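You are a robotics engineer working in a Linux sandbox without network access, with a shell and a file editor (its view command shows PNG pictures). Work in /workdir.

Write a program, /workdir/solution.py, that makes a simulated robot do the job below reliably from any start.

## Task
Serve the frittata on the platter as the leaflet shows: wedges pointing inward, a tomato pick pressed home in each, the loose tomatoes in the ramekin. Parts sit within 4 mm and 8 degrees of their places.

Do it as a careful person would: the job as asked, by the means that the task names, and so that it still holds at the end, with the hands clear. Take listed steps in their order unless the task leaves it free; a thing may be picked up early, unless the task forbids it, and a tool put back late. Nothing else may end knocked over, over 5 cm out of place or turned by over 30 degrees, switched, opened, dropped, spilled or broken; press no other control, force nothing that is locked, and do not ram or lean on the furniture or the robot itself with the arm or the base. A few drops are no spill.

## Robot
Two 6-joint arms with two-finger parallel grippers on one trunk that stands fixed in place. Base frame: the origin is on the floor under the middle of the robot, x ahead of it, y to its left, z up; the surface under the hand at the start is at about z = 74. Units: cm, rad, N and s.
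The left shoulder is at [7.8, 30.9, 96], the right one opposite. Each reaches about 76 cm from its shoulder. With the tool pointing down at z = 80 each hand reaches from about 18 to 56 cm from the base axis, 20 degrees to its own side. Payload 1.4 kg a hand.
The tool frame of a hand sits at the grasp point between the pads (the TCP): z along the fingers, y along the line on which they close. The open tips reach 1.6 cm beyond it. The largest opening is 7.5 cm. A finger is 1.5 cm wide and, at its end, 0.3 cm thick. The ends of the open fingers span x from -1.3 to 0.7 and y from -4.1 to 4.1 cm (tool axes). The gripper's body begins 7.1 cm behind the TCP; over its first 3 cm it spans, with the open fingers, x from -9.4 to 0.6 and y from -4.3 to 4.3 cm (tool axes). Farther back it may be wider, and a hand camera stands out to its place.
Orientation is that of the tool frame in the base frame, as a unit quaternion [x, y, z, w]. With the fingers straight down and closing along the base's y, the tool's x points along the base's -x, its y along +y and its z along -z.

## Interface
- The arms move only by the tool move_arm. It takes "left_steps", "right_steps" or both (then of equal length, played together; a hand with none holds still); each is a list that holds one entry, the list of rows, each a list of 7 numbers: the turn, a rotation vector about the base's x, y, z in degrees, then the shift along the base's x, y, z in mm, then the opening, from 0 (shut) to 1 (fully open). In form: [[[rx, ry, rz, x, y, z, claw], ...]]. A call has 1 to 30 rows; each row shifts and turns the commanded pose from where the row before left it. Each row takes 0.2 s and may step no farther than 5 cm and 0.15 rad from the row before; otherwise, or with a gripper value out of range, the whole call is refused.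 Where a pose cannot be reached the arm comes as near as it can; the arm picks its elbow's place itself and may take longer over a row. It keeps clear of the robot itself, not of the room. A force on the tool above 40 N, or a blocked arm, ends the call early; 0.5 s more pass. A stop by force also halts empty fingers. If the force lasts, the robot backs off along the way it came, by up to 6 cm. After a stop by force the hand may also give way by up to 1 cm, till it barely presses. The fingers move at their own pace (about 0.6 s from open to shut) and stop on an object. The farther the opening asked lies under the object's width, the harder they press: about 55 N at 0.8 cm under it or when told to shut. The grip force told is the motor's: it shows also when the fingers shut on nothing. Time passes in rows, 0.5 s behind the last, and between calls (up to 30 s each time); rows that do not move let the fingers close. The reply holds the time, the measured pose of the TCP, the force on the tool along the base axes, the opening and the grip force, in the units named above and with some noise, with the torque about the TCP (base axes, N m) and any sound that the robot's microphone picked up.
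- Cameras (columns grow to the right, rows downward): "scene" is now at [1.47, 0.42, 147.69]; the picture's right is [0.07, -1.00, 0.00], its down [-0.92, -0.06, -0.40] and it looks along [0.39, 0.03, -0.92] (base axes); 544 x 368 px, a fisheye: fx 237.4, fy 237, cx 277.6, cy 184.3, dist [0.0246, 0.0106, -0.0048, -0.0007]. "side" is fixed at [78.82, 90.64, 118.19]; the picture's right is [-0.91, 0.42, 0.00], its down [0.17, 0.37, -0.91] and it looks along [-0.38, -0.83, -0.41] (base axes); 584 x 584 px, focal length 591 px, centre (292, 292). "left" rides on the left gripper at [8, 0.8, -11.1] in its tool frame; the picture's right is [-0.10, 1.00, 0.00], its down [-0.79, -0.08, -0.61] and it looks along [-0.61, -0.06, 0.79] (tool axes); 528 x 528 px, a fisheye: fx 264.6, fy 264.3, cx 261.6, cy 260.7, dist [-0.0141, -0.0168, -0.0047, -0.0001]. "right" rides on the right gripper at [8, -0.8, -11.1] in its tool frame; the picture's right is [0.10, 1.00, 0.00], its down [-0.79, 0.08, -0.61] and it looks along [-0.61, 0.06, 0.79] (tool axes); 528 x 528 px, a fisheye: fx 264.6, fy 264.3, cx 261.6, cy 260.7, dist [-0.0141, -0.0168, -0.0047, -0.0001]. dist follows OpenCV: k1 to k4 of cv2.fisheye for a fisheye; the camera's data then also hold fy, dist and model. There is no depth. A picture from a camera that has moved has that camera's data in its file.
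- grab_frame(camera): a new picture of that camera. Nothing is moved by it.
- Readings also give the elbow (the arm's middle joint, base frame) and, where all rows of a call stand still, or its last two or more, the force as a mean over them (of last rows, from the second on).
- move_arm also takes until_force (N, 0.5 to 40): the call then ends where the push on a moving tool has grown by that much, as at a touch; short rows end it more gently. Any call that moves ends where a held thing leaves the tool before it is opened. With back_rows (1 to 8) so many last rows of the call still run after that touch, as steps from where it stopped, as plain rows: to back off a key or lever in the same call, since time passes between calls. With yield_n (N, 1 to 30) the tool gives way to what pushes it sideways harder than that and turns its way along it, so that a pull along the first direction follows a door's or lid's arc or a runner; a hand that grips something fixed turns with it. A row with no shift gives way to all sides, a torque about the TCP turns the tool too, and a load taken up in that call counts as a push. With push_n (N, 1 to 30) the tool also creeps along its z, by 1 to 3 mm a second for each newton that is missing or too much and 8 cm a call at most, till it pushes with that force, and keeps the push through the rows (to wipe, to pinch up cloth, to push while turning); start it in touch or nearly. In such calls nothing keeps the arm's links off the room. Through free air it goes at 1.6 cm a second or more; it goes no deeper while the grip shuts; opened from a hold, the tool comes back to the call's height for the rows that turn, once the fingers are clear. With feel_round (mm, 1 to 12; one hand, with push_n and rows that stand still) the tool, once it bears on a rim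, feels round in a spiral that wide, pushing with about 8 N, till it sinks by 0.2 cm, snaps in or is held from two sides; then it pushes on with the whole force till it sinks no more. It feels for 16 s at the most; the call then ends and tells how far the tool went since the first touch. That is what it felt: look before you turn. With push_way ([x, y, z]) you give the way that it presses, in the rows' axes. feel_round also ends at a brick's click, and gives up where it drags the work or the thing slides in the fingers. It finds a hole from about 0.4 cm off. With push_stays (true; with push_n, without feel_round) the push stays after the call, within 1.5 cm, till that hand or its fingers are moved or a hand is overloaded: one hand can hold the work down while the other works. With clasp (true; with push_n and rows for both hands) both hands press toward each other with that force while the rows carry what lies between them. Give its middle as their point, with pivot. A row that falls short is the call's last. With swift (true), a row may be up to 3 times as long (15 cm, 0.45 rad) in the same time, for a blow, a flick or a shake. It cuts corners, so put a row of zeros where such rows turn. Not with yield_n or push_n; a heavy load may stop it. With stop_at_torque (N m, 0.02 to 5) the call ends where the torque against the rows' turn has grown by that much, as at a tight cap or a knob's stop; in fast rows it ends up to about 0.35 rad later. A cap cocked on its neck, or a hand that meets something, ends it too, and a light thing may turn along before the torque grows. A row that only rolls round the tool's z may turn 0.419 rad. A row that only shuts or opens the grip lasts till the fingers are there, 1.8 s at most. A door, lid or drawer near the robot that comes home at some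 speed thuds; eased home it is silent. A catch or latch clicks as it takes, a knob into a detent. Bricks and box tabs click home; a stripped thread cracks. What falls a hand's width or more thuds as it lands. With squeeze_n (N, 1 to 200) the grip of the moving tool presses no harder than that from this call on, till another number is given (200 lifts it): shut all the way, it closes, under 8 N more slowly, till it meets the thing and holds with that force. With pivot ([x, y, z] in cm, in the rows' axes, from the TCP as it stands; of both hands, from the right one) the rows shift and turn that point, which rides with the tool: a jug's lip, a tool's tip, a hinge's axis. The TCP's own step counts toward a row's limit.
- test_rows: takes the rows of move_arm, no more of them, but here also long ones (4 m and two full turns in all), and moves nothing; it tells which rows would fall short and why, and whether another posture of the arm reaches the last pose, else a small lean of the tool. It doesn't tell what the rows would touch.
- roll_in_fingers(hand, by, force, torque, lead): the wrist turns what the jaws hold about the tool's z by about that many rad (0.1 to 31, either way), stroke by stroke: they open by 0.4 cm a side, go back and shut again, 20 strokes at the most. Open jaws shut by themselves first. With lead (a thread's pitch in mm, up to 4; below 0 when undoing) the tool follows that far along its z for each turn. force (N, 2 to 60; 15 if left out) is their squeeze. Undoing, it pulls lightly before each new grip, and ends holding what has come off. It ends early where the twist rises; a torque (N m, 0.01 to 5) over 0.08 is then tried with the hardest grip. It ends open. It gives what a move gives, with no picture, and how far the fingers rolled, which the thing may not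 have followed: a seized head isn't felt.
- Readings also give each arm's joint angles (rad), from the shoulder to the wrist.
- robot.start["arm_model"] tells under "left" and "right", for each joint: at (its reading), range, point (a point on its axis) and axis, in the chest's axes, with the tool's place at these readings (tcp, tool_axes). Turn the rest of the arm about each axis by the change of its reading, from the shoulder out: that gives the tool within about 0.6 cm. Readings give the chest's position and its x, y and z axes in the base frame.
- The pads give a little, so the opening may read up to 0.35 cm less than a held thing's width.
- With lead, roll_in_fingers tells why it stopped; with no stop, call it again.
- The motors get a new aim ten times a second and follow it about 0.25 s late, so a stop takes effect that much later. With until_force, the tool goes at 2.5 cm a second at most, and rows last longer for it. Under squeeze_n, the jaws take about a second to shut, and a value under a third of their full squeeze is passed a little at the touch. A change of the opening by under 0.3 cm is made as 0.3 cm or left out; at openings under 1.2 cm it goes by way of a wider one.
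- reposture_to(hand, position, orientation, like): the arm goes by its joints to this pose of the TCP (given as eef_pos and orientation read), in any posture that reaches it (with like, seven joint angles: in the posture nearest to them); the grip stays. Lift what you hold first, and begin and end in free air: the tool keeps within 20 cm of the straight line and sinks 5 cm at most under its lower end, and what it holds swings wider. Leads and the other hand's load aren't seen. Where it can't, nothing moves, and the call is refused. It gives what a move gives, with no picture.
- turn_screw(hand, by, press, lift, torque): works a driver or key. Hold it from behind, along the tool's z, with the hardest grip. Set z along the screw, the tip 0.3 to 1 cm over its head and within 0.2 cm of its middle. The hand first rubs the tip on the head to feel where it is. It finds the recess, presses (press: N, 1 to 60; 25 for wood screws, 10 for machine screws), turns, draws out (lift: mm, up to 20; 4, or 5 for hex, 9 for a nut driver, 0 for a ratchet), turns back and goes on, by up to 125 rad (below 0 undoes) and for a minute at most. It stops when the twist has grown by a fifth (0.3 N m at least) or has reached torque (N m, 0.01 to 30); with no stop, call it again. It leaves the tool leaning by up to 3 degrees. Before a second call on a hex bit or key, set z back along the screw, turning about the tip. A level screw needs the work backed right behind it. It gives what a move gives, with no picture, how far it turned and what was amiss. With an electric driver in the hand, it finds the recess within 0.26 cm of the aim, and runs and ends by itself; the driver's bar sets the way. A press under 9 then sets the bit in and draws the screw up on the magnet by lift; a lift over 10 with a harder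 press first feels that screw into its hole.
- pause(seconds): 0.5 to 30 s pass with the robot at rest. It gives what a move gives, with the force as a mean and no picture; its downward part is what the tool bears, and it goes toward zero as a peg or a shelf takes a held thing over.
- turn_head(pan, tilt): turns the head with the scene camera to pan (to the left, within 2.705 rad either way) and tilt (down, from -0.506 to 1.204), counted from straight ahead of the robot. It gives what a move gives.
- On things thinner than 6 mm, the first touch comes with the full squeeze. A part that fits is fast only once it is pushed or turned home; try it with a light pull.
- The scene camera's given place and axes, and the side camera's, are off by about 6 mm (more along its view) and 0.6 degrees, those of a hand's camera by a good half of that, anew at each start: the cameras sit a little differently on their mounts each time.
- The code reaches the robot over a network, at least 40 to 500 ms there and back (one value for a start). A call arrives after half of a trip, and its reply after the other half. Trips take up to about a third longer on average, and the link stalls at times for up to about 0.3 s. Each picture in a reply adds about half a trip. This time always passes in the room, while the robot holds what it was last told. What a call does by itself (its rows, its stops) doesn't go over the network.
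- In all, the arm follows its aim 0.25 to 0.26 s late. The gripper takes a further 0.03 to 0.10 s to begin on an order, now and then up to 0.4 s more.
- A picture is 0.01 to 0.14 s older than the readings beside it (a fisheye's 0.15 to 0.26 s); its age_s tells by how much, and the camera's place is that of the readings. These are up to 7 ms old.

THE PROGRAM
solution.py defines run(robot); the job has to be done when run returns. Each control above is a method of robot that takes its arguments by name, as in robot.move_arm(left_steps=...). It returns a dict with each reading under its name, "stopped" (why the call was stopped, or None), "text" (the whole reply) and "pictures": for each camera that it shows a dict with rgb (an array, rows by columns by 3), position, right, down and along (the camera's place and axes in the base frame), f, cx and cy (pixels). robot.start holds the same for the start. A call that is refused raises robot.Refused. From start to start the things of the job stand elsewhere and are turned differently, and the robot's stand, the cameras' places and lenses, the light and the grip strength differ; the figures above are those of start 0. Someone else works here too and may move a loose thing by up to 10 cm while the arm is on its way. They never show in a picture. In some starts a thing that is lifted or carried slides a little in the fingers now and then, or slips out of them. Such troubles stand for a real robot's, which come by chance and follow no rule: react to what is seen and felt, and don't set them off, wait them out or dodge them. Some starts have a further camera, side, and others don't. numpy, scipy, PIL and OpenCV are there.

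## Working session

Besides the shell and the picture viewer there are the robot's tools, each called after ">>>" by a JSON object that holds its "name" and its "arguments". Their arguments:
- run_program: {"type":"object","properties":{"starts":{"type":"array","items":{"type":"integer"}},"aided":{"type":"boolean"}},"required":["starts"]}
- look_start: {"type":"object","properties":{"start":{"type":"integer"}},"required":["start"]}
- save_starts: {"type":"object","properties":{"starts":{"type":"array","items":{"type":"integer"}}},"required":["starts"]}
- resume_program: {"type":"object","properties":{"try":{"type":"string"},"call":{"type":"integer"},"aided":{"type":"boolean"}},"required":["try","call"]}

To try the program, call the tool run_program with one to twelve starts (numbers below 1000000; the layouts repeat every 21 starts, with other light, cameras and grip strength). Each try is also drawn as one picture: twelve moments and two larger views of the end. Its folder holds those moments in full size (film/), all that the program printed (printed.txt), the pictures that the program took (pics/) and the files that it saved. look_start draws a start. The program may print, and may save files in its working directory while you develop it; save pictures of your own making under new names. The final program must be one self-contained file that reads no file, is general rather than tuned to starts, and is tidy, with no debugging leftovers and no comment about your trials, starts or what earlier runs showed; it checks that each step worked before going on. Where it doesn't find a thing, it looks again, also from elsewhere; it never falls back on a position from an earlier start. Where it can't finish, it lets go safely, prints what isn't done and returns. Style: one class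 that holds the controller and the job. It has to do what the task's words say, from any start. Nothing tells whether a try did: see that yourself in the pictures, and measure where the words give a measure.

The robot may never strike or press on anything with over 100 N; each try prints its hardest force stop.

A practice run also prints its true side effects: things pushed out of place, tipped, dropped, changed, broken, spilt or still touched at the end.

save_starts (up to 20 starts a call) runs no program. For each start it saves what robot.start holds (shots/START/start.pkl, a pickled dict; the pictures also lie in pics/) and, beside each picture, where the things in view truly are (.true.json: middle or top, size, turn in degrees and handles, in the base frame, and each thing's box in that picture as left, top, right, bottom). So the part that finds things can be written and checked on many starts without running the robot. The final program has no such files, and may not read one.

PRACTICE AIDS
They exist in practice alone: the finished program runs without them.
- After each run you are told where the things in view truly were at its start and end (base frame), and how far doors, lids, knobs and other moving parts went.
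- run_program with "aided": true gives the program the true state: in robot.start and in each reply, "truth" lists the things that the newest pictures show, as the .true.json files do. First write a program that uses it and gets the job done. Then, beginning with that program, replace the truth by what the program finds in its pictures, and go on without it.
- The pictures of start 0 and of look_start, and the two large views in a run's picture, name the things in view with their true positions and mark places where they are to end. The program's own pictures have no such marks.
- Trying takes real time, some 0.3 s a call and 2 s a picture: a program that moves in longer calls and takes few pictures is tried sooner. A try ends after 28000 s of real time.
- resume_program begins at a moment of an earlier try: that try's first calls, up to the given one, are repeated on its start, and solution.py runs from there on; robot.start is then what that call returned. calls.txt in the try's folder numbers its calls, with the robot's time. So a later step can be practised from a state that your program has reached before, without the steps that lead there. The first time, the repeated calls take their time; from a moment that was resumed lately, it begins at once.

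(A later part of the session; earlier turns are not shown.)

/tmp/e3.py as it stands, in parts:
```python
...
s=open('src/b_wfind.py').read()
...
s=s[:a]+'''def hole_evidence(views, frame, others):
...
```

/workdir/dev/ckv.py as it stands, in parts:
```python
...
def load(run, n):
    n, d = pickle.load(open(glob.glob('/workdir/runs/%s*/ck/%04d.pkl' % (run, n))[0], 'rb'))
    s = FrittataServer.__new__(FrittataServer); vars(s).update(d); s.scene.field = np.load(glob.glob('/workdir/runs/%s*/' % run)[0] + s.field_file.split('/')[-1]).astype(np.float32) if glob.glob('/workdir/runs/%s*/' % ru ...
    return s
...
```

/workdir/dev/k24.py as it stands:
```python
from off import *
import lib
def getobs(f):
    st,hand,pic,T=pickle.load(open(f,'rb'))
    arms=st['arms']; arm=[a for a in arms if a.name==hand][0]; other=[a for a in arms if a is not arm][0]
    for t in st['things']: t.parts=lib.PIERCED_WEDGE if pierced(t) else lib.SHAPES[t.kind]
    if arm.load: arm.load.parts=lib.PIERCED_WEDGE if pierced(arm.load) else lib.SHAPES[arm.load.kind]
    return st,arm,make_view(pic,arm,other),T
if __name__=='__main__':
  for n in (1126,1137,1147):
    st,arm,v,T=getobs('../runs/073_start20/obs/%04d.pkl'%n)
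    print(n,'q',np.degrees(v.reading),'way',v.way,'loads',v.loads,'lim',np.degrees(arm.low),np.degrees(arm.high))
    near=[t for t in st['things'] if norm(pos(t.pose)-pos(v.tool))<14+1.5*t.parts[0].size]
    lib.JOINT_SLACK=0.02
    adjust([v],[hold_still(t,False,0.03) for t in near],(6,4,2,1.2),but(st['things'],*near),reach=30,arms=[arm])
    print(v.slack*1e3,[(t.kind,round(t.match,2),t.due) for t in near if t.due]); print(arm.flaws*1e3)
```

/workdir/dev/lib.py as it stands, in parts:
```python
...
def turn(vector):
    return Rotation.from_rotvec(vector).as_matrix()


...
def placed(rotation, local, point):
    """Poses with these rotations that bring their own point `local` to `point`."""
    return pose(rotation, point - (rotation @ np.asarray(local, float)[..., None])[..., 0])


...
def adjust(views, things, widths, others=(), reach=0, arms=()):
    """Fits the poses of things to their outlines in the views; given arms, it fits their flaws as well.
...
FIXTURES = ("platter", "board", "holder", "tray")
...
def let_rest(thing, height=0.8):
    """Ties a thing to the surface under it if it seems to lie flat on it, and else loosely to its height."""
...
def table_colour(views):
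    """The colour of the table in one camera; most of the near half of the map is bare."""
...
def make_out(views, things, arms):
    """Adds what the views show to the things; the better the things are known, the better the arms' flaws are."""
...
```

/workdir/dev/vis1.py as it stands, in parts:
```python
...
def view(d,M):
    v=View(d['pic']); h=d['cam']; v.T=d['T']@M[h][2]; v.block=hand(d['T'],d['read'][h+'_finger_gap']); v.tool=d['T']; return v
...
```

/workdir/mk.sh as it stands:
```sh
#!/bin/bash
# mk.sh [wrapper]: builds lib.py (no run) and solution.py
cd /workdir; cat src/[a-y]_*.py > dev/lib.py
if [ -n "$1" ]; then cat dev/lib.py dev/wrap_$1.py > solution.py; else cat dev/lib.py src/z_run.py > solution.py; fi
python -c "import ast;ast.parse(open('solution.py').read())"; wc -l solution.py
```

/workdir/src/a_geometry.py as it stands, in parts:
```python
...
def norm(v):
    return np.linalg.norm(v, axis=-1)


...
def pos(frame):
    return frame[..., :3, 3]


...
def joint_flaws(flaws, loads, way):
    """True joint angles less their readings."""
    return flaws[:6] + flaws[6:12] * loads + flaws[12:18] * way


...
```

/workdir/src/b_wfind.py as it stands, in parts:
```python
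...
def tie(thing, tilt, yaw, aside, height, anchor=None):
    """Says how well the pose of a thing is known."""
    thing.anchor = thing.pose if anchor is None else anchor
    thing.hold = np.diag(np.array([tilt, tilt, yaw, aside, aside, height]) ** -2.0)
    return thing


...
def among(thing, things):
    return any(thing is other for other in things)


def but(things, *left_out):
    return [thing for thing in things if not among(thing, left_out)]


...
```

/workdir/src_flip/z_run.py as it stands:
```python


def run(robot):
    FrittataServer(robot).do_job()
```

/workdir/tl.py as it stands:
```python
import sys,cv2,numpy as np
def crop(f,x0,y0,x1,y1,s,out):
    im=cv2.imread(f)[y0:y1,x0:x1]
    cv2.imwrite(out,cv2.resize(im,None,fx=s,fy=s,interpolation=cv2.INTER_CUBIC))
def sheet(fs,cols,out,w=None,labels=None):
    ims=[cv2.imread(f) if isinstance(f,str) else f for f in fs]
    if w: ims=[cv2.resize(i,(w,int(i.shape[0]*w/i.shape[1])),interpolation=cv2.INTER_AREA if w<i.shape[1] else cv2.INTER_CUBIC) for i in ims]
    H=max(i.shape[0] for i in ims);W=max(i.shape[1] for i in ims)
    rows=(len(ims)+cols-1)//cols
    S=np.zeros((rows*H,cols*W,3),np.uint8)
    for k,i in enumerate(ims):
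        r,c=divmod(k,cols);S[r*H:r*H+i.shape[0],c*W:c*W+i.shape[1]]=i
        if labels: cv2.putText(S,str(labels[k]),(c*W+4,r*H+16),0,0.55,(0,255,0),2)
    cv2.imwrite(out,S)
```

```bash
cd /workdir; ./mk.sh dev >/dev/null; cat > dev/k26.py <<'E'
from k24 import *
import sys
run,hand=sys.argv[1:3]; out=[]
for f in sorted(glob.glob('../runs/%s/obs/*.pkl'%run)):
    st,h,pic,T=pickle.load(open(f,'rb'))
    if h[0]!=hand: continue
    st,arm,v,T=getobs(f)
    near=[t for t in st['things'] if norm(pos(t.pose)-pos(v.tool))<24+1.5*t.parts[0].size and not among(t,st['loose'])]
    if arm.load: arm.load.pose=v.tool@arm.held
    lib.JOINT_SLACK=0.02
    adjust([v],[tie(t,.003,.003,.03,.03) for t in near],(6,4,2,1.2),but(st['things'],*near)+([arm.load] if arm.load else []),reach=30,arms=[arm])
    sh=sum(t.shown for t in near); du=sum(t.due for t in near)
    tot=v.slack+joint_flaws(arm.flaws,v.loads,v.way)
    print(f[-8:-4],'q',np.degrees(v.reading).round(),'L',v.loads[3:],'w',v.way[3:],'slack',(v.slack*1e3).round(),'tot',(tot*1e3).round()[3:],sh,du,flush=True)
    out.append((v.reading,v.loads,v.way,v.slack,tot,sh,du))
print(arm.flaws*1e3)
pickle.dump(out,open('/tmp/k26_%s_%s.pkl'%(run,hand),'wb'))
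E
cd dev; export OMP_NUM_THREADS=1; (python k26.py 073_start20 l > /tmp/a.txt &) ; python k26.py 073_start47 l > /tmp/b.txt; sleep 30; sed 's/  */ /g; s/\. / /g; s/\.\]/]/g' /tmp/a.txt
```

```text
0089 q [-39 51 57 62 5 -40] L [ 0.21 -0.06 0 ] w [-1 1 -1] slack [ 8 5 5 2 11 0] tot [ 58 41 -100] 60 66
0109 q [-61 28 96 47 11 -16] L [ 0.17 -0.1 0.01] w [1 1 1] slack [5 3 8 5 7 2] tot [ 60 38 -98] 14 27
0239 q [ 2 18 115 6 -6 0] L [ 0.85 0.04 -0 ] w [-1 -1 1] slack [-1 -4 0 2 0 4] tot [ 61 30 -96] 465 531
0246 q [ 1 25 118 -5 -6 0] L [ 0.86 0.04 -0 ] w [-1 1 -1] slack [ 1 -4 1 -0 -1 2] tot [ 58 28 -98] 318 341
0249 q [-33 62 36 51 -1 8] L [ 0.66 0.01 -0 ] w [1 1 1] slack [-2 6 -2 7 16 4] tot [ 64 46 -96] 240 316
0251 q [-33 61 44 44 -1 8] L [ 0.65 0.01 -0 ] w [-1 -1 1] slack [-2 8 -4 6 16 1] tot [ 64 46 -100] 215 303
0262 q [ -1 53 48 57 -13 -23] L [ 0.47 0.09 -0 ] w [1 1 1] slack [-3 -2 -1 6 8 4] tot [ 63 37 -96] 312 360
0270 q [ -1 57 52 49 -13 -23] L [ 0.47 0.09 -0 ] w [-1 1 1] slack [-2 -9 9 -0 9 5] tot [ 57 38 -95] 263 310
0274 q [-45 59 39 64 -17 -36] L [ 0.4 0.12 -0 ] w [-1 -1 -1] slack [-0 7 5 1 24 -1] tot [ 57 53 -100] 390 505
0276 q [-44 58 46 56 -17 -37] L [ 0.41 0.12 -0 ] w [-1 -1 -1] slack [-2 7 3 3 24 -2] tot [ 60 53 -102] 371 445
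0290 q [17 29 92 32 -5 11] L [ 0.58 0.04 -0 ] w [-1 1 1] slack [-3 -9 5 4 -4 6] tot [ 61 25 -94] 240 291
0298 q [17 34 96 23 -5 11] L [ 0.58 0.04 -0 ] w [-1 1 -1] slack [ 3 -3 -2 7 -14 3] tot [ 64 15 -97] 153 165
0301 q [-18 67 25 80 6 54] L [ 0.17 -0.03 -0 ] w [1 1 1] slack [-7 -2 3 1 11 9] tot [ 56 41 -92] 251 264
0303 q [-19 65 35 71 6 55] L [ 0.19 -0.03 -0 ] w [-1 1 1] slack [-4 4 -2 5 9 8] tot [ 61 39 -93] 239 248
0316 q [ 18 57 41 59 -13 -20] L [ 0.48 0.09 -0 ] w [ 1 1 -1] slack [ -1 7 -15 10 -5 5] tot [ 66 24 -95] 228 248
0325 q [ 18 60 46 51 -12 -20] L [ 0.48 0.08 -0 ] w [-1 -1 -1] slack [ -1 5 -13 11 -7 4] tot [ 68 22 -95] 131 147
0329 q [-49 37 78 67 -24 -95] L [-0.04 0.17 0 ] w [-1 -1 -1] slack [ 0 6 7 -6 24 1] tot [ 48 52 -99] 170 182
0331 q [-49 40 81 61 -24 -95] L [-0.01 0.17 0 ] w [-1 1 -1] slack [ -9 5 11 -15 30 20] tot [ 39 57 -79] 186 203
0345 q [-63 37 83 57 13 -81] L [ 0.05 -0.13 0 ] w [ 1 -1 -1] slack [ -5 14 9 -11 27 9] tot [ 44 59 -91] 571 745
0354 q [-63 43 85 50 12 -80] L [ 0.06 -0.13 0 ] w [-1 -1 1] slack [-1 17 -1 2 24 7] tot [ 56 56 -94] 295 413
0357 q [-63 39 87 51 12 -80] L [ 0.07 -0.13 0 ] w [-1 -1 -1] slack [ 1 18 -2 2 20 4] tot [ 57 52 -96] 325 454
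0368 q [ 8 67 26 56 -1 7] L [ 0.67 0.01 -0 ] w [1 1 1] slack [ 4 -3 -1 11 -11 -4] tot [ 68 19 -104] 138 154
0378 q [ 8 68 33 46 -1 7] L [ 0.7 0.01 -0 ] w [-1 1 -1] slack [ 2 -4 -1 10 -16 -7] tot [ 68 13 -107] 134 148
0382 q [ 19 28 95 58 28 102] L [-0.01 -0.2 -0 ] w [-1 1 1] slack [ -5 -2 0 -6 -15 12] tot [ 49 17 -89] 38 38
0391 q [ 17 28 94 60 29 106] L [-0.04 -0.21 -0 ] w [1 1 1] slack [ -1 0 -3 -6 -16 13] tot [ 48 17 -87] 40 40
0393 q [43 30 94 54 -9 85] L [ 0.02 0.1 -0 ] w [-1 -1 -1] slack [ -9 1 -3 3 -20 10] tot [ 58 8 -89] 62 74
0400 q [43 36 97 46 -9 84] L [ 0.01 0.1 -0 ] w [-1 1 1] slack [ -6 -7 5 3 -23 9] tot [ 58 5 -92] 40 40
0403 q [ -6 29 93 54 -10 102] L [ 0.09 0.11 -0 ] w [-1 -1 1] slack [-20 -5 -6 13 17 26] tot [ 68 45 -75] 352 432
0405 q [ -7 34 95 49 -9 103] L [ 0.06 0.1 -0 ] w [-1 1 1] slack [-21 -8 -5 19 22 37] tot [ 74 51 -64] 258 319
0416 q [ -8 30 94 53 -9 105] L [ 0.09 0.1 -0 ] w [-1 -1 1] slack [-11 -6 3 -2 7 11] tot [ 53 35 -89] 451 557
0425 q [ -8 35 97 44 -9 105] L [ 0.1 0.1 -0 ] w [-1 1 1] slack [-10 -6 -4 8 9 13] tot [ 63 37 -87] 281 319
0428 q [ -7 34 95 48 -9 103] L [ 0.08 0.1 -0 ] w [-1 -1 1] slack [-10 -6 -4 10 9 15] tot [ 65 38 -86] 289 326
0444 q [ 26 62 47 27 -37 -36] L [0.84 0.2 0 ] w [-1 -1 1] slack [-2 3 -4 -1 -5 7] tot [ 57 22 -93] 154 167
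0452 q [ 27 68 45 23 -37 -36] L [0.83 0.2 0 ] w [-1 1 -1] slack [ 4 2 -2 -4 -9 9] tot [ 55 18 -90] 67 76
0456 q [ 53 27 106 43 -53 -90] L [0.09 0.37 0 ] w [-1 -1 -1] slack [ -2 7 -12 -40 20 -42] tot [ 15 45 -142] 27 151
0458 q [ 45 22 114 31 -51 -77] L [0.27 0.35 0 ] w [-1 1 1] slack [ 8 14 5 -25 -17 -5] tot [ 31 8 -106] 109 205
0460 q [ 42 23 111 28 -51 -73] L [0.32 0.35 0 ] w [-1 1 1] slack [ 3 10 -0 -16 -11 6] tot [ 40 14 -95] 127 214
0475 q [ 33 28 99 46 -16 112] L [ 0.16 0.16 -0 ] w [-1 1 1] slack [ -7 -9 3 -6 -16 12] tot [ 50 11 -88] 80 87
0483 q [ 34 35 101 38 -16 111] L [0.13 0.16 0 ] w [ 1 1 -1] slack [ -6 -8 4 -4 -22 12] tot [ 51 6 -88] 64 66
0487 q [-34 37 83 72 -2 11] L [-0.31 0.02 0 ] w [ 1 1 -1] slack [-7 1 7 -6 20 17] tot [ 47 49 -82] 192 196
0489 q [-34 42 81 69 -2 11] L [-0.3 0.02 0 ] w [-1 1 -1] slack [ -3 -2 12 -11 19 14] tot [ 43 49 -86] 221 235
0499 q [-33 55 47 45 0 8] L [ 0.67 0 -0 ] w [-1 -1 -1] slack [-1 7 -1 3 7 -3] tot [ 61 37 -102] 467 592
0506 q [-33 59 51 38 0 8] L [ 0.68 -0 -0 ] w [-1 -1 1] slack [ 1 6 -2 4 8 -5] tot [ 62 38 -105] 288 403
0509 q [-33 60 46 42 1 9] L [ 0.68 -0 -0 ] w [-1 1 1] slack [-1 7 -5 6 9 -3] tot [ 64 39 -104] 307 394
0545 q [-33 43 75 22 0 8] L [ 0.83 0 -0 ] w [-1 1 1] slack [-2 7 -1 0 11 -7] tot [ 59 41 -107] 500 627
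0554 q [-33 47 77 14 -0 8] L [ 0.84 0 -0 ] w [ 1 -1 -1] slack [ 3 7 -2 0 3 -11] tot [ 59 33 -111] 352 450
0557 q [-33 45 77 17 -0 8] L [ 0.83 0 -0 ] w [-1 -1 -1] slack [ 2 7 -2 2 5 -10] tot [ 61 35 -110] 366 506
0630 q [-21 58 39 71 10 57] L [ 0.26 -0.06 -0 ] w [-1 1 1] slack [-4 6 -9 7 6 4] tot [ 63 37 -97] 487 570
0639 q [-20 61 44 63 10 56] L [ 0.27 -0.06 -0 ] w [-1 -1 1] slack [-3 2 -3 4 5 3] tot [ 60 36 -98] 295 343
0642 q [-20 61 40 66 10 55] L [ 0.27 -0.06 -0 ] w [-1 -1 -1] slack [-2 2 -3 4 5 4] tot [ 60 36 -96] 278 323
0655 q [-20 59 37 71 10 55] L [ 0.27 -0.06 -0 ] w [1 1 1] slack [-1 2 -1 2 4 4] tot [ 57 34 -96] 471 563
0662 q [-20 61 44 62 9 54] L [ 0.28 -0.06 -0 ] w [-1 -1 -1] slack [ 0 -0 1 -1 3 1] tot [ 55 34 -99] 276 317
0665 q [-20 60 42 65 9 55] L [ 0.27 -0.06 -0 ] w [-1 -1 1] slack [ 1 1 1 -1 2 3] tot [ 55 33 -98] 290 332
0814 q [-31 42 76 21 -1 6] L [ 0.83 0.01 -0 ] w [-1 1 1] slack [ 1 9 -7 5 8 -11] tot [ 63 38 -112] 544 695
0822 q [-31 47 79 13 -2 7] L [ 0.84 0.01 -0 ] w [-1 -1 1] slack [ 2 6 -1 -5 10 -16] tot [ 54 40 -116] 384 511
0825 q [-33 46 76 17 -0 10] L [ 0.83 0 -0 ] w [-1 1 1] slack [ 3 10 -10 9 6 -13] tot [ 68 35 -114] 414 565
0835 q [-32 55 48 44 -1 8] L [ 0.69 0.01 -0 ] w [-1 1 1] slack [ 2 10 -12 14 8 -7] tot [ 72 37 -108] 527 626
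0842 q [-33 59 52 36 -1 8] L [ 0.7 0.01 -0 ] w [-1 -1 1] slack [ 2 5 -2 4 10 -9] tot [ 62 41 -109] 292 423
0845 q [-33 59 48 40 0 10] L [ 0.69 0 -0 ] w [-1 1 1] slack [ 0 8 -8 10 11 -7] tot [ 68 41 -108] 310 426
1000 q [-30 21 102 48 -11 -3] L [ 0.17 0.09 -0 ] w [-1 -1 1] slack [-1 1 0 8 21 4] tot [ 64 50 -96] 465 537
1007 q [-32 27 106 38 -11 -2] L [ 0.19 0.09 -0 ] w [-1 -1 1] slack [-3 -1 3 7 25 5] tot [ 63 54 -95] 246 266
1010 q [-31 24 107 40 -11 -2] L [ 0.19 0.09 -0 ] w [-1 1 1] slack [-4 -3 7 2 23 5] tot [ 57 51 -95] 254 284
1021 q [-33 41 77 20 -0 8] L [ 0.84 0 -0 ] w [-1 -1 1] slack [ 3 8 -8 11 5 -6] tot [ 70 35 -106] 582 742
1028 q [-33 46 80 13 -1 9] L [ 0.85 0.01 -0 ] w [-1 -1 1] slack [ 4 9 -8 8 2 -8] tot [ 67 32 -108] 417 520
1031 q [-33 46 76 17 -0 9] L [ 0.84 0.01 -0 ] w [-1 1 1] slack [ 1 10 -11 15 5 -5] tot [ 74 35 -106] 407 553
1071 q [-33 42 75 21 0 8] L [ 0.84 0 -0 ] w [-1 1 1] slack [-2 7 -5 8 13 -5] tot [ 67 43 -106] 531 734
1081 q [-33 47 78 14 0 8] L [ 0.85 0 -0 ] w [-1 1 -1] slack [ 3 7 -3 3 7 -10] tot [ 62 36 -109] 365 502
1084 q [-34 45 77 16 1 8] L [ 0.84 -0 -0 ] w [-1 1 1] slack [ 1 9 -8 11 10 -5] tot [ 70 40 -105] 374 546
1126 q [-55 48 62 75 -32 -85] L [-0.12 0.23 -0 ] w [-1 -1 -1] slack [ 5 4 12 -5 19 -4] tot [ 49 46 -104] 91 97
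1137 q [-56 48 62 75 -32 -83] L [-0.11 0.23 -0 ] w [-1 -1 1] slack [ -2 8 11 -15 37 15] tot [ 39 64 -86] 136 145
1147 q [-56 51 67 66 -32 -83] L [-0.1 0.23 -0 ] w [-1 -1 1] slack [ 4 3 16 -11 21 -1] tot [ 43 48 -101] 74 81
1151 q [-58 37 89 11 -5 11] L [ 0.87 0.04 -0.01] w [-1 1 1] slack [-2 2 2 21 15 -1] tot [ 80 44 -101] 370 430
1158 q [-57 37 89 11 -6 10] L [ 0.88 0.04 -0.01] w [ 1 -1 -1] slack [-4 3 1 22 16 -3] tot [ 81 46 -103] 348 404
1224 q [-38 39 79 33 -27 -40] L [0.61 0.18 0 ] w [-1 -1 -1] slack [-1 7 -1 10 23 -9] tot [ 67 51 -109] 553 735
1231 q [-38 44 80 25 -28 -40] L [0.63 0.18 0 ] w [-1 -1 -1] slack [ 4 8 -3 10 11 -15] tot [ 68 38 -114] 399 513
1234 q [-38 43 78 29 -28 -41] L [0.61 0.19 0 ] w [-1 -1 -1] slack [ 2 7 -2 10 20 -10] tot [ 68 48 -109] 408 536
1247 q [-45 61 32 73 -13 -39] L [ 0.29 0.09 -0 ] w [ 1 -1 -1] slack [ 4 4 7 4 14 -2] tot [ 60 43 -102] 589 745
1255 q [-45 64 37 65 -13 -39] L [ 0.3 0.09 -0 ] w [-1 1 1] slack [ 2 3 11 0 18 -2] tot [ 56 46 -103] 369 430
1258 q [-46 66 30 69 -12 -36] L [ 0.31 0.08 -0 ] w [-1 1 1] slack [ 2 1 15 -1 14 -2] tot [ 55 42 -102] 392 452
1344 q [-62 37 83 58 13 -80] L [ 0.04 -0.13 0 ] w [ 1 -1 1] slack [ 4 6 13 -8 22 1] tot [ 46 54 -100] 746 953
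1351 q [-63 42 86 49 13 -80] L [ 0.06 -0.13 0 ] w [-1 -1 1] slack [ 6 6 18 -13 22 -4] tot [ 41 54 -104] 407 527
1354 q [-63 39 87 51 13 -80] L [ 0.07 -0.13 0 ] w [-1 -1 -1] slack [ 3 7 13 -8 20 -3] tot [ 47 52 -102] 458 593
[ -3.33 -5.42 -6.26 54.3 29.95 -100.11 0 0.44 -0.19 4.94 -14.13 6.98 -1.53 -0.1 0.08 -0.24 -0.3 -0.34 -3 -7.31 -1.94 104.04 242 227.51
 743.71 -982.62 -655.16]
```

```bash
cd /workdir; ls -d runs/01[2-5]_start*/log.pkl | tr '\n' ' '; sed 's/  */ /g; s/\. / /g; s/\.\]/]/g' /tmp/b.txt | cut -c1-150; ls runs/073_start20; ls runs/073_start20/pics | head -3; ls runs/073_start20/pics | wc -l
```

```text
runs/012_start0/log.pkl runs/012_start4/log.pkl runs/013_start1/log.pkl runs/013_start10/log.pkl runs/013_start2/log.pkl runs/013_start3/log.pkl runs/013_start5/log.pkl runs/013_start6/log.pkl runs/013_start7/log.pkl runs/013_start8/log.pkl runs/013_start9/log.pkl runs/014_start11/log.pkl runs/014_start12/log.pkl runs/014_start13/log.pkl runs/014_start14/log.pkl runs/014_start15/log.pkl runs/014_start16/log.pkl runs/014_start17/log.pkl runs/014_start18/log.pkl runs/014_start19/log.pkl 0074 q [-54 63 34 66 -30 -65] L [0.33 0.22 0 ] w [-1 -1 -1] slack [-5 6 -3 4 26 2] tot [29 11 21] 355 421
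0080 q [-53 67 37 60 -31 -65] L [0.33 0.22 0 ] w [-1 -1 -1] slack [-3 4 -0 3 25 3] tot [27 10 22] 260 346
0085 q [-65 44 80 11 14 11] L [ 0.9 -0.08 0 ] w [-1 1 -1] slack [-0 8 2 -0 9 -4] tot [28 -5 15] 369 498
0091 q [-65 44 80 10 14 11] L [ 0.92 -0.08 0 ] w [ 1 -1 1] slack [ 1 8 4 -3 6 -7] tot [24 -8 12] 441 548
0271 q [-12 29 96 21 8 9] L [ 0.72 -0.05 0 ] w [-1 1 1] slack [ 2 -6 11 -11 -4 -4] tot [ 16 -18 15] 297 330
0278 q [-12 35 98 12 7 9] L [ 0.72 -0.05 0 ] w [-1 1 -1] slack [ 0 -2 6 -10 -2 -3] tot [ 17 -16 16] 210 242
0281 q [-39 63 35 47 4 4] L [ 0.72 -0.03 0 ] w [ 1 -1 -1] slack [-1 -4 17 -8 10 2] tot [18 -4 21] 298 347
0283 q [-39 63 42 40 4 4] L [ 0.72 -0.02 0 ] w [-1 -1 1] slack [-0 -2 13 -7 10 1] tot [19 -4 20] 274 337
0294 q [ 11 31 91 27 -5 -11] L [0.64 0.03 0 ] w [-1 1 1] slack [-1 3 -9 9 -2 2] tot [ 35 -16 20] 212 273
0301 q [ 11 37 93 19 -5 -11] L [0.65 0.03 0 ] w [-1 1 1] slack [-2 -0 -8 13 -1 2] tot [ 39 -15 20] 170 198
0305 q [-48 60 38 58 -19 -41] L [0.5 0.13 0 ] w [-1 -1 -1] slack [-1 4 6 -4 15 2] tot [22 0 21] 373 454
0307 q [-48 60 43 53 -19 -40] L [0.5 0.13 0 ] w [-1 1 1] slack [-0 3 7 -6 17 3] tot [20 2 22] 336 437
0320 q [ -7 20 107 44 13 55] L [ 0.2 -0.09 -0 ] w [-1 1 1] slack [-2 -9 2 11 -1 2] tot [ 35 -15 21] 158 167
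0327 q [ -7 27 109 35 13 55] L [ 0.19 -0.09 -0 ] w [-1 1 1] slack [ -1 -12 10 1 -1 2] tot [ 25 -15 20] 113 124
0331 q [-26 72 11 86 13 52] L [ 0.22 -0.09 -0 ] w [ 1 -1 -1] slack [-5 6 0 3 10 4] tot [27 -4 23] 293 309
0333 q [-27 68 27 75 13 53] L [ 0.21 -0.09 -0 ] w [-1 -1 1] slack [-4 7 -8 3 10 4] tot [27 -3 23] 283 301
0345 q [ 0 68 28 55 -31 -45] L [0.6 0.2 0 ] w [-1 1 -1] slack [-15 8 -4 -11 8 15] tot [15 -8 34] 104 122
0354 q [ 0 62 32 65 -23 -51] L [0.43 0.16 0 ] w [ 1 -1 -1] slack [ 0 5 -5 -2 0 5] tot [ 23 -15 24] 202 250
0361 q [ 1 64 39 56 -23 -51] L [0.43 0.16 0 ] w [-1 -1 1] slack [-0 2 -0 -8 -0 4] tot [ 17 -15 23] 154 193
0365 q [ -52 45 65 75 -29 -104] L [-0.1 0.21 0 ] w [-1 -1 -1] slack [ 1 3 6 -6 18 1] tot [16 3 20] 252 276
0367 q [ -51 48 67 71 -29 -105] L [-0.1 0.21 0 ] w [-1 1 -1] slack [ 2 1 10 -12 18 1] tot [11 3 21] 233 279
0384 q [ 10 41 73 35 -4 -10] L [0.65 0.03 0 ] w [-1 1 1] slack [ 3 1 1 -3 -10 -1] tot [ 23 -25 18] 227 264
0393 q [ 10 46 76 28 -4 -10] L [0.65 0.03 0 ] w [1 1 1] slack [ 1 1 -8 11 -9 -4] tot [ 37 -24 15] 113 126
0396 q [-17 31 89 52 -28 -75] L [0.17 0.2 0 ] w [ 1 -1 -1] slack [-5 1 2 -3 12 4] tot [20 -3 23] 270 299
0398 q [-18 34 91 45 -28 -73] L [0.2 0.2 0 ] w [-1 -1 1] slack [-4 -1 5 -7 9 4] tot [17 -6 23] 252 299
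0410 q [ 16 59 43 47 -7 -14] L [0.64 0.04 0 ] w [ 1 -1 1] slack [ 6 -5 3 6 -8 -1] tot [ 31 -23 17] 60 60
0418 q [ 16 62 48 39 -6 -14] L [0.64 0.04 0 ] w [-1 1 1] slack [ 3 -5 2 4 -6 -2] tot [ 30 -21 17] 52 57
0421 q [-44 15 117 18 7 9] L [ 0.64 -0.05 0 ] w [-1 1 1] slack [-4 4 -3 9 12 5] tot [35 -2 24] 493 597
0423 q [-43 22 115 14 6 9] L [ 0.61 -0.04 0 ] w [-1 -1 -1] slack [-5 3 -4 12 15 8] tot [38 1 27] 434 515
0674 q [-43 25 97 50 2 9] L [ 0.17 -0.01 0 ] w [-1 1 1] slack [-0 -1 2 9 9 2] tot [33 -5 20] 462 544
0684 q [-42 31 100 40 2 9] L [ 0.17 -0.01 0 ] w [-1 -1 1] slack [ 1 -2 10 -2 10 -1] tot [22 -4 18] 176 189
0687 q [-42 29 99 43 2 8] L [ 0.16 -0.01 0 ] w [-1 -1 -1] slack [ 1 -4 11 -1 9 -3] tot [22 -5 16] 188 200
0748 q [-43 48 64 41 -27 -44] L [0.57 0.18 0 ] w [-1 -1 -1] slack [-2 6 -4 7 12 -5] tot [33 -3 14] 585 716
0756 q [-43 52 67 33 -27 -43] L [0.59 0.18 0 ] w [-1 1 1] slack [ 0 4 1 2 8 -8] tot [28 -7 10] 371 464
0759 q [-43 50 67 35 -27 -43] L [0.57 0.18 0 ] w [-1 -1 -1] slack [ 0 7 -4 7 9 -9] tot [33 -6 10] 418 527
0779 q [-55 70 28 48 35 40] L [ 0.68 -0.22 -0 ] w [-1 -1 -1] slack [ 2 13 -15 7 -2 -5] tot [ 34 -15 14] 465 659
0787 q [-55 74 30 43 35 41] L [ 0.67 -0.22 -0 ] w [-1 -1 1] slack [ 2 5 3 -9 1 -6] tot [ 18 -12 13] 305 455
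0791 q [-54 54 58 35 -35 -44] L [0.65 0.22 0 ] w [-1 -1 -1] slack [-2 5 -3 15 22 -7] tot [41 7 12] 125 226
0798 q [-55 53 59 34 -35 -44] L [0.67 0.22 0 ] w [ 1 -1 1] slack [-1 5 -2 12 19 -5] tot [38 4 14] 125 229
0853 q [-42 25 97 49 2 8] L [ 0.18 -0.01 0 ] w [-1 1 1] slack [-1 0 6 3 11 2] tot [27 -4 21] 460 550
0860 q [-42 31 100 40 2 8] L [ 0.19 -0.01 0 ] w [-1 1 1] slack [ 0 -4 14 -4 11 -6] tot [20 -3 13] 184 198
0863 q [-42 28 101 42 2 8] L [ 0.18 -0.01 0 ] w [-1 1 -1] slack [-1 -2 14 -6 11 -5] tot [18 -3 14] 194 203
[ 1.32 -4.95 -3.11 22.59 -14.21 18.86 0 0.76 -0.13 5.34 -4.82 6.98 -2.66 -0.07 0.08 -0.19 -0.16 -0.19 -3.63 -0.78 -2.14 315.37 0.16 50.97
 498.26 209.68 -304.69]
calls.txt
ck
dbg.txt
field48.npy
film
film.png
follow.pkl
ins
obs
ov
pics
printed.txt
solution.py
two
000_left.json
000_left.png
000_right.json
628
```

```bash
cd /workdir; cat > dev/k27.py <<'E'
from off import *
import lib,sys
old=lib.mounted
def mounted(view,flaws):
    tool,eye=old(view,flaws); base=view.arm.base
    R=placed(turn([flaws[6],flaws[11]-0.007,0]),base,base)
    return R@tool,R@eye
for n in map(int,sys.argv[1:]):
    lib.mounted=old
    D,arms,views,T=load(n)
    for a in arms: a.table=table_colour([v for v in views if v.arm is a])
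    things=[]; make_out(views,things,arms)
    rms=lambda a:np.sqrt(np.mean([v.slack**2 for v in views if v.arm is a],0))*1e3
    print(n,len(things),sum(t.shown for t in things))
    for a in arms: print('  ',a.name[0],a.flaws[:12]*1e3,a.flaws[24:],rms(a))
    lib.mounted=mounted
    for a in arms:
        for k in (6,11): a.flaw_hold[k,k]=0.02**-2
    rough=[t for t in things if t.kind in FIXTURES[1:]]
    for w in (2,1.2,1),(1,): adjust(views,[let_rest(t) for t in but(things,*rough)],w,rough,arms=arms)
    print('  tilt',sum(t.shown for t in things))
    for a in arms: print('  ',a.name[0],a.flaws[:12]*1e3,a.flaws[24:],rms(a),'TILT',np.array([a.flaws[6],a.flaws[11]-.007])*1e3,flush=True)
E
cd dev; export OMP_NUM_THREADS=1; (python k27.py 0 1 2 3 > /tmp/a.txt 2>&1 &) ; time python k27.py 5 6 7 8 > /tmp/b.txt 2>&1; sleep 5; cat /tmp/a.txt /tmp/b.txt | sed 's/  */ /g; s/\. / /g; s/\.\]/]/g'
```

```text
0 21 16418
 l [ 1.59 -0.92 -4.89 -27.49 -0.4 22.97 0 0.64 -0.15 5.47 -7.87 7 ] [-0.76 -0.18 -0.05] [1.85 1.69 1.33 2 5.2 2.57]
 r [ -4.36 -0.67 0.83 -41.28 0.25 1.42 0 0.64 -0.04 6.7 0.5 7.23] [-0.93 -0.19 0.15] [1.51 2.2 1.24 1.4 2.21 2.15]
 tilt 16161
 l [ -0.48 8.9 -2.05 -29.6 -0.07 27.61 -2.68 1.26 -0.11 7.79 11.55 -18.52] [-0.81 -0.11 -0.18] [1.03 0.88 0.94 1.24 1.48 1.11] TILT [ -2.68 -25.52]
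 r [ -2.25 6.26 1.19 -39.98 5.9 -0.52 -2.99 0.72 -0.02 6.41 4.78 -6.45] [-0.9 -0.35 0.06] [1.3 1.03 0.89 1.39 1.21 1.2 ] TILT [ -2.99 -13.45]
1 21 15285
 l [ -7.19 -3.59 -5.21 27.94 36.33 -20.65 0 0.64 -0.11 5.31 1.8 7.03] [ 0.48 -0.28 -0.29] [1.24 1.39 1.31 1.72 3.18 1.94]
 r [ 1.68 -6.18 2.52 -2.58 -1.03 -15.15 0 0.64 0.04 7.35 7.17 7.31] [ 0.1 -0.16 -0.07] [1.21 2.01 1.27 1.63 2.97 2.29]
 tilt 15314
 l [ -8.19 2.73 -3.11 25.98 36.08 -18.24 -1.5 0.96 -0.07 6.63 13.27 -7.41] [ 0.48 -0.26 -0.35] [0.88 1.03 1.21 1.27 1.22 1.21] TILT [ -1.5 -14.41]
 r [ 2.71 3.87 2.55 -0.98 2.72 -16.14 0.49 0.76 0.04 6.67 11.58 -9.33] [ 0.12 -0.25 -0.21] [1.11 1.34 1.02 1.48 1.54 1.41] TILT [ 0.49 -16.33]
2 21 16315
 l [ 10.14 -3.89 -2.32 -16.74 -25.18 -11.61 0 0.67 -0.1 4.83 -4.06 7.02] [-0.42 0.18 -0.13] [1.49 1.74 1.38 1.97 4.27 2.31]
 r [ -5.54 -5.89 -5.51 -59.23 9.26 -11.33 0 0.51 -0.14 5.45 6.23 7.2 ] [-1.62 0.05 -0.13] [0.86 1.44 0.99 1.97 1.91 1.98]
 tilt 16082
 l [ 8.45 5.57 -0.47 -18.8 -26.65 -7.01 -0.37 1.1 -0.07 6.73 12.67 -14.5 ] [-0.48 0.28 -0.24] [0.9 1.29 1 1.28 1.28 1.52] TILT [ -0.37 -21.5 ]
 r [ -4.16 -2.1 -5.48 -57.93 11.5 -11.91 -0.25 0.59 -0.14 5.03 8.82 -1.31] [-1.59 -0.05 -0.22] [0.77 1.12 0.87 1.88 1.41 1.55] TILT [-0.25 -8.31]
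3 21 16200
 l [ -5.62 -1.2 -1.07 -17.07 33.81 30.43 0 0.67 -0.04 5.5 -1.81 7.02] [-0.44 -0.29 0.07] [1.37 1.76 1.51 1.98 3.93 2.82]
 r [ 1.68 -9 2.5 30.44 -0.54 11.48 0 0.65 -0.01 8.56 5.96 7.34] [ 0.82 -0.21 -0.36] [1.09 1.06 1.37 1.73 2.14 2.69]
 tilt 15601
 l [ -7.4 7.66 1.05 -19.24 33.73 33.72 -3.04 1.04 0.01 7.28 13.15 -12.12] [-0.45 -0.23 -0.05] [0.87 1.35 1.34 1.48 2.14 1.93] TILT [ -3.04 -19.12]
 r [ 2.41 -4.24 2.71 30.93 2.32 10.99 -1.17 0.74 -0 8.24 8.95 -2.29] [ 0.84 -0.28 -0.43] [1.14 0.89 1.2 1.72 1.68 2.04] TILT [-1.17 -9.29]
5 21 15659
 l [ 3 -2.78 -2.67 22 -15.31 14.7 0 0.54 -0.1 5.96 -2.78 7.01] [ 0.43 0.5 -0.28] [1.43 1.95 1.29 1.74 3.99 2.74]
 r [ 0.43 -6.01 3 19.1 -12.15 -45.36 0 0.6 0 7.95 6.36 7.42] [ 0.33 0.08 -0.17] [1.31 1.93 1.09 1.27 2.63 2.83]
 tilt 15253
 l [ 1.81 4.79 0.21 19.16 -14.66 18.07 -2.99 1.02 -0.04 7.86 11.6 -12.21] [ 0.39 0.55 -0.36] [0.78 1.32 1.01 1.4 1.43 1.83] TILT [ -2.99 -19.21]
 r [ 1.92 1.53 2.92 20.69 -6.99 -46.43 -1.51 0.7 -0 7.41 9.95 -6.57] [ 0.36 -0.06 -0.28] [1.24 1.32 0.97 1.26 1.49 1.98] TILT [ -1.51 -13.57]
6 21 15961
 l [-10.02 0.94 -4.17 0.77 63.92 -34 0 0.43 -0.09 5.56 0.72 7.11] [-0.13 -0.73 -0.05] [1.54 2.2 1.45 2.28 4.03 3.09]
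 r [-2.47 -2.24 5.27 12.57 13.37 33.88 0 0.55 0.07 7.95 7.57 7.46] [ 0.7 -0.14 -0.05] [1.03 1.94 1.25 1.12 2.93 3.11]
 tilt 16002
 l [-11.77 8.63 -0.34 -2.44 66.31 -31.47 -5.75 0.96 -0 7.42 16.62 -13.45] [-0.13 -0.7 -0.14] [0.9 1.2 1.27 1.61 1.51 1.74] TILT [ -5.75 -20.45]
 r [-1.64 5.26 5.4 13.86 18.21 32.92 -1.95 0.66 0.07 7.58 11.46 -6.81] [ 0.72 -0.24 -0.16] [1.13 1.11 0.87 1.17 2.24 2.18] TILT [ -1.95 -13.81]
7 21 15434
 l [ -0.28 -0.41 0.04 -17.27 5 -15.35 0 0.55 -0.04 4.3 -8.39 7.16] [-0.31 0.09 -0.06] [1.63 1.96 1.5 2.09 6.02 3.47]
 r [ 1.16 -8.24 7.91 -12.61 -15.85 4.88 0 0.73 0.2 6.78 9.66 7.34] [-0.12 0.36 0.01] [1.93 1.6 1.35 1.62 2.53 2.7 ]
 tilt 15651
 l [ -2.28 11.2 4.04 -21 4.82 -10.71 -2.89 1.19 0.04 6.73 13.77 -20.61] [-0.29 0.16 -0.16] [0.87 0.99 0.96 1.36 1.88 1.95] TILT [ -2.89 -27.61]
 r [ 2.63 -0.52 8.22 -12.08 -12.67 4.23 -0.23 0.83 0.2 6.12 13.01 -6.29] [-0.06 0.25 -0.1 ] [1.91 1.1 1.24 1.67 2.05 1.96] TILT [ -0.23 -13.29]
8 21 14484
 l [ -8.91 -1.47 -0.35 -29.33 24.78 -3 0 0.53 -0.1 6.26 1.28 7.21] [-0.55 0.26 0.09] [1.16 1.72 1.67 1.99 3.45 2.49]
 r [ 8.19 -1.5 1.75 17.13 -45.81 -34.18 0 0.51 -0.01 7.66 8.43 7.27] [ 0.37 0.55 -0.05] [1.57 1.68 0.94 1.52 2.92 1.9 ]
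 tilt 14650
 l [-10.6 4.83 1.62 -30.43 24.48 0.48 -1.28 0.88 -0.06 7.31 13.29 -9.7 ] [-0.54 0.32 -0.04] [0.71 1.16 1.57 1.59 1.77 1.56] TILT [ -1.28 -16.7 ]
 r [ 9.49 5.7 2.08 18.39 -42.94 -35.03 0.7 0.65 -0.01 7.52 12.66 -6.06] [ 0.44 0.46 -0.15] [1.37 1.16 0.81 1.48 1.91 1.59] TILT [ 0.7 -13.06]
real	4m24.312s
user	4m20.835s
sys	0m0.593s
```

```bash
cd /workdir; grep -n "flaws\[24\|27\b\|FLAW_\|skeleton(" src/*.py | cut -c1-190; cat sub.py
```

```text
src/a_geometry.py:142:FLAW_MEAN = np.r_[0, -5, -3, -10, 0, 0, 0, 0.85, -0.15, 6, 0, 7, -2, [0] * 14] / 1e3
src/a_geometry.py:143:FLAW_SPREAD = np.r_[8, 8, 8, 35, 30, 30, 0.1, 0.5, 0.6, 3, 8, 5, 1, [0.4] * 5, [5] * 3, [300] * 3, [3000] * 3] / 1e3
src/a_geometry.py:169:    arm = Record(name=hand, base=np.r_[point[0, :2], point[1, 2]], flaws=FLAW_MEAN, slack=np.zeros(6),
src/a_geometry.py:177:    arm.flaws = arm.flaw_mean = np.r_[FLAW_MEAN[:24], -drift @ FLAW_MEAN]
src/a_geometry.py:178:    arm.flaw_hold = np.diag(FLAW_SPREAD ** -2) + drift.T @ drift / 0.3 ** 2
src/a_geometry.py:182:def skeleton(arm, q):
src/a_geometry.py:185:    joints = [arm.base + arm.flaws[24:] + arm.links[0] * outward]
src/a_geometry.py:195:    return skeleton(arm, q)[-1]
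src/a_geometry.py:199:    wrist = pos(tool) - rot(tool) @ arm.tcp - arm.base - arm.flaws[24:]
src/a_geometry.py:214:    return joint_angles(arm, shifted(tool, arm.flaws[24:]))
src/a_geometry.py:224:    shoulder, elbow, end, wrist, tool = skeleton(arm, q)
src/a_geometry.py:313:WEDGE_OUTLINE = np.array([[(-4.32, 0.05), (-4.18, 0.235), (3.85, 2.485), (4.02, 2.39), (4.27, 1.2), (4.36, 0)],
src/a_geometry.py:314:                          [(-4.23, 0.01), (-4.13, 0.15), (3.8, 2.4), (3.94, 2.34), (4.18, 1.2), (4.27, 0)]])
src/a_geometry.py:326:    "wedge": [convex([(x, side * y, z) for i, z in ((1, -1.24), (0, -1.15), (0, 1.18), (1, 1.27))
src/a_geometry.py:382:    shoulder, elbow, end, wrist, _ = skeleton(arm, q)
src/b_views.py:47:    tool = shifted(tool, flaws[24:] - view.arm.flaws[24:])
src/b_views.py:221:    flaw_spans = {arm.name: np.arange(27) + first + 27 * i for i, arm in enumerate(arms)}
src/b_views.py:222:    slack_spans = [np.arange(6) + first + 27 * len(arms) + 6 * i for i in range(len(views) if arms else 0)]
src/b_views.py:223:    size = first + 27 * len(arms) + 6 * len(slack_spans)
src/b_views.py:241:                lever = np.array([twist_to(view.eye, mounted(view, view.arm.flaws + step)[1]) for step in 1e-5 * np.eye(27)]).T * 1e5
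src/e_motion.py:9:              (57, -27, 89, 0, -10, 30), (59, -31, 89, 5, -5, 20), (55, -11, 88, 75, 10, 40), (33, 1, 89, 70, -10, 15),
src/f_look.py:32:            arm.flaw_mean, arm.flaw_hold = arm.flaws, 1e6 * np.diag(FLAW_SPREAD ** -2)
def sub(p,*pairs):
    p='/workdir/'+p; s=open(p).read()
    for a,b in zip(pairs[::2],pairs[1::2]):
        assert a in s,(p,a); s=s.replace(a,b)
    open(p,'w').write(s)
```

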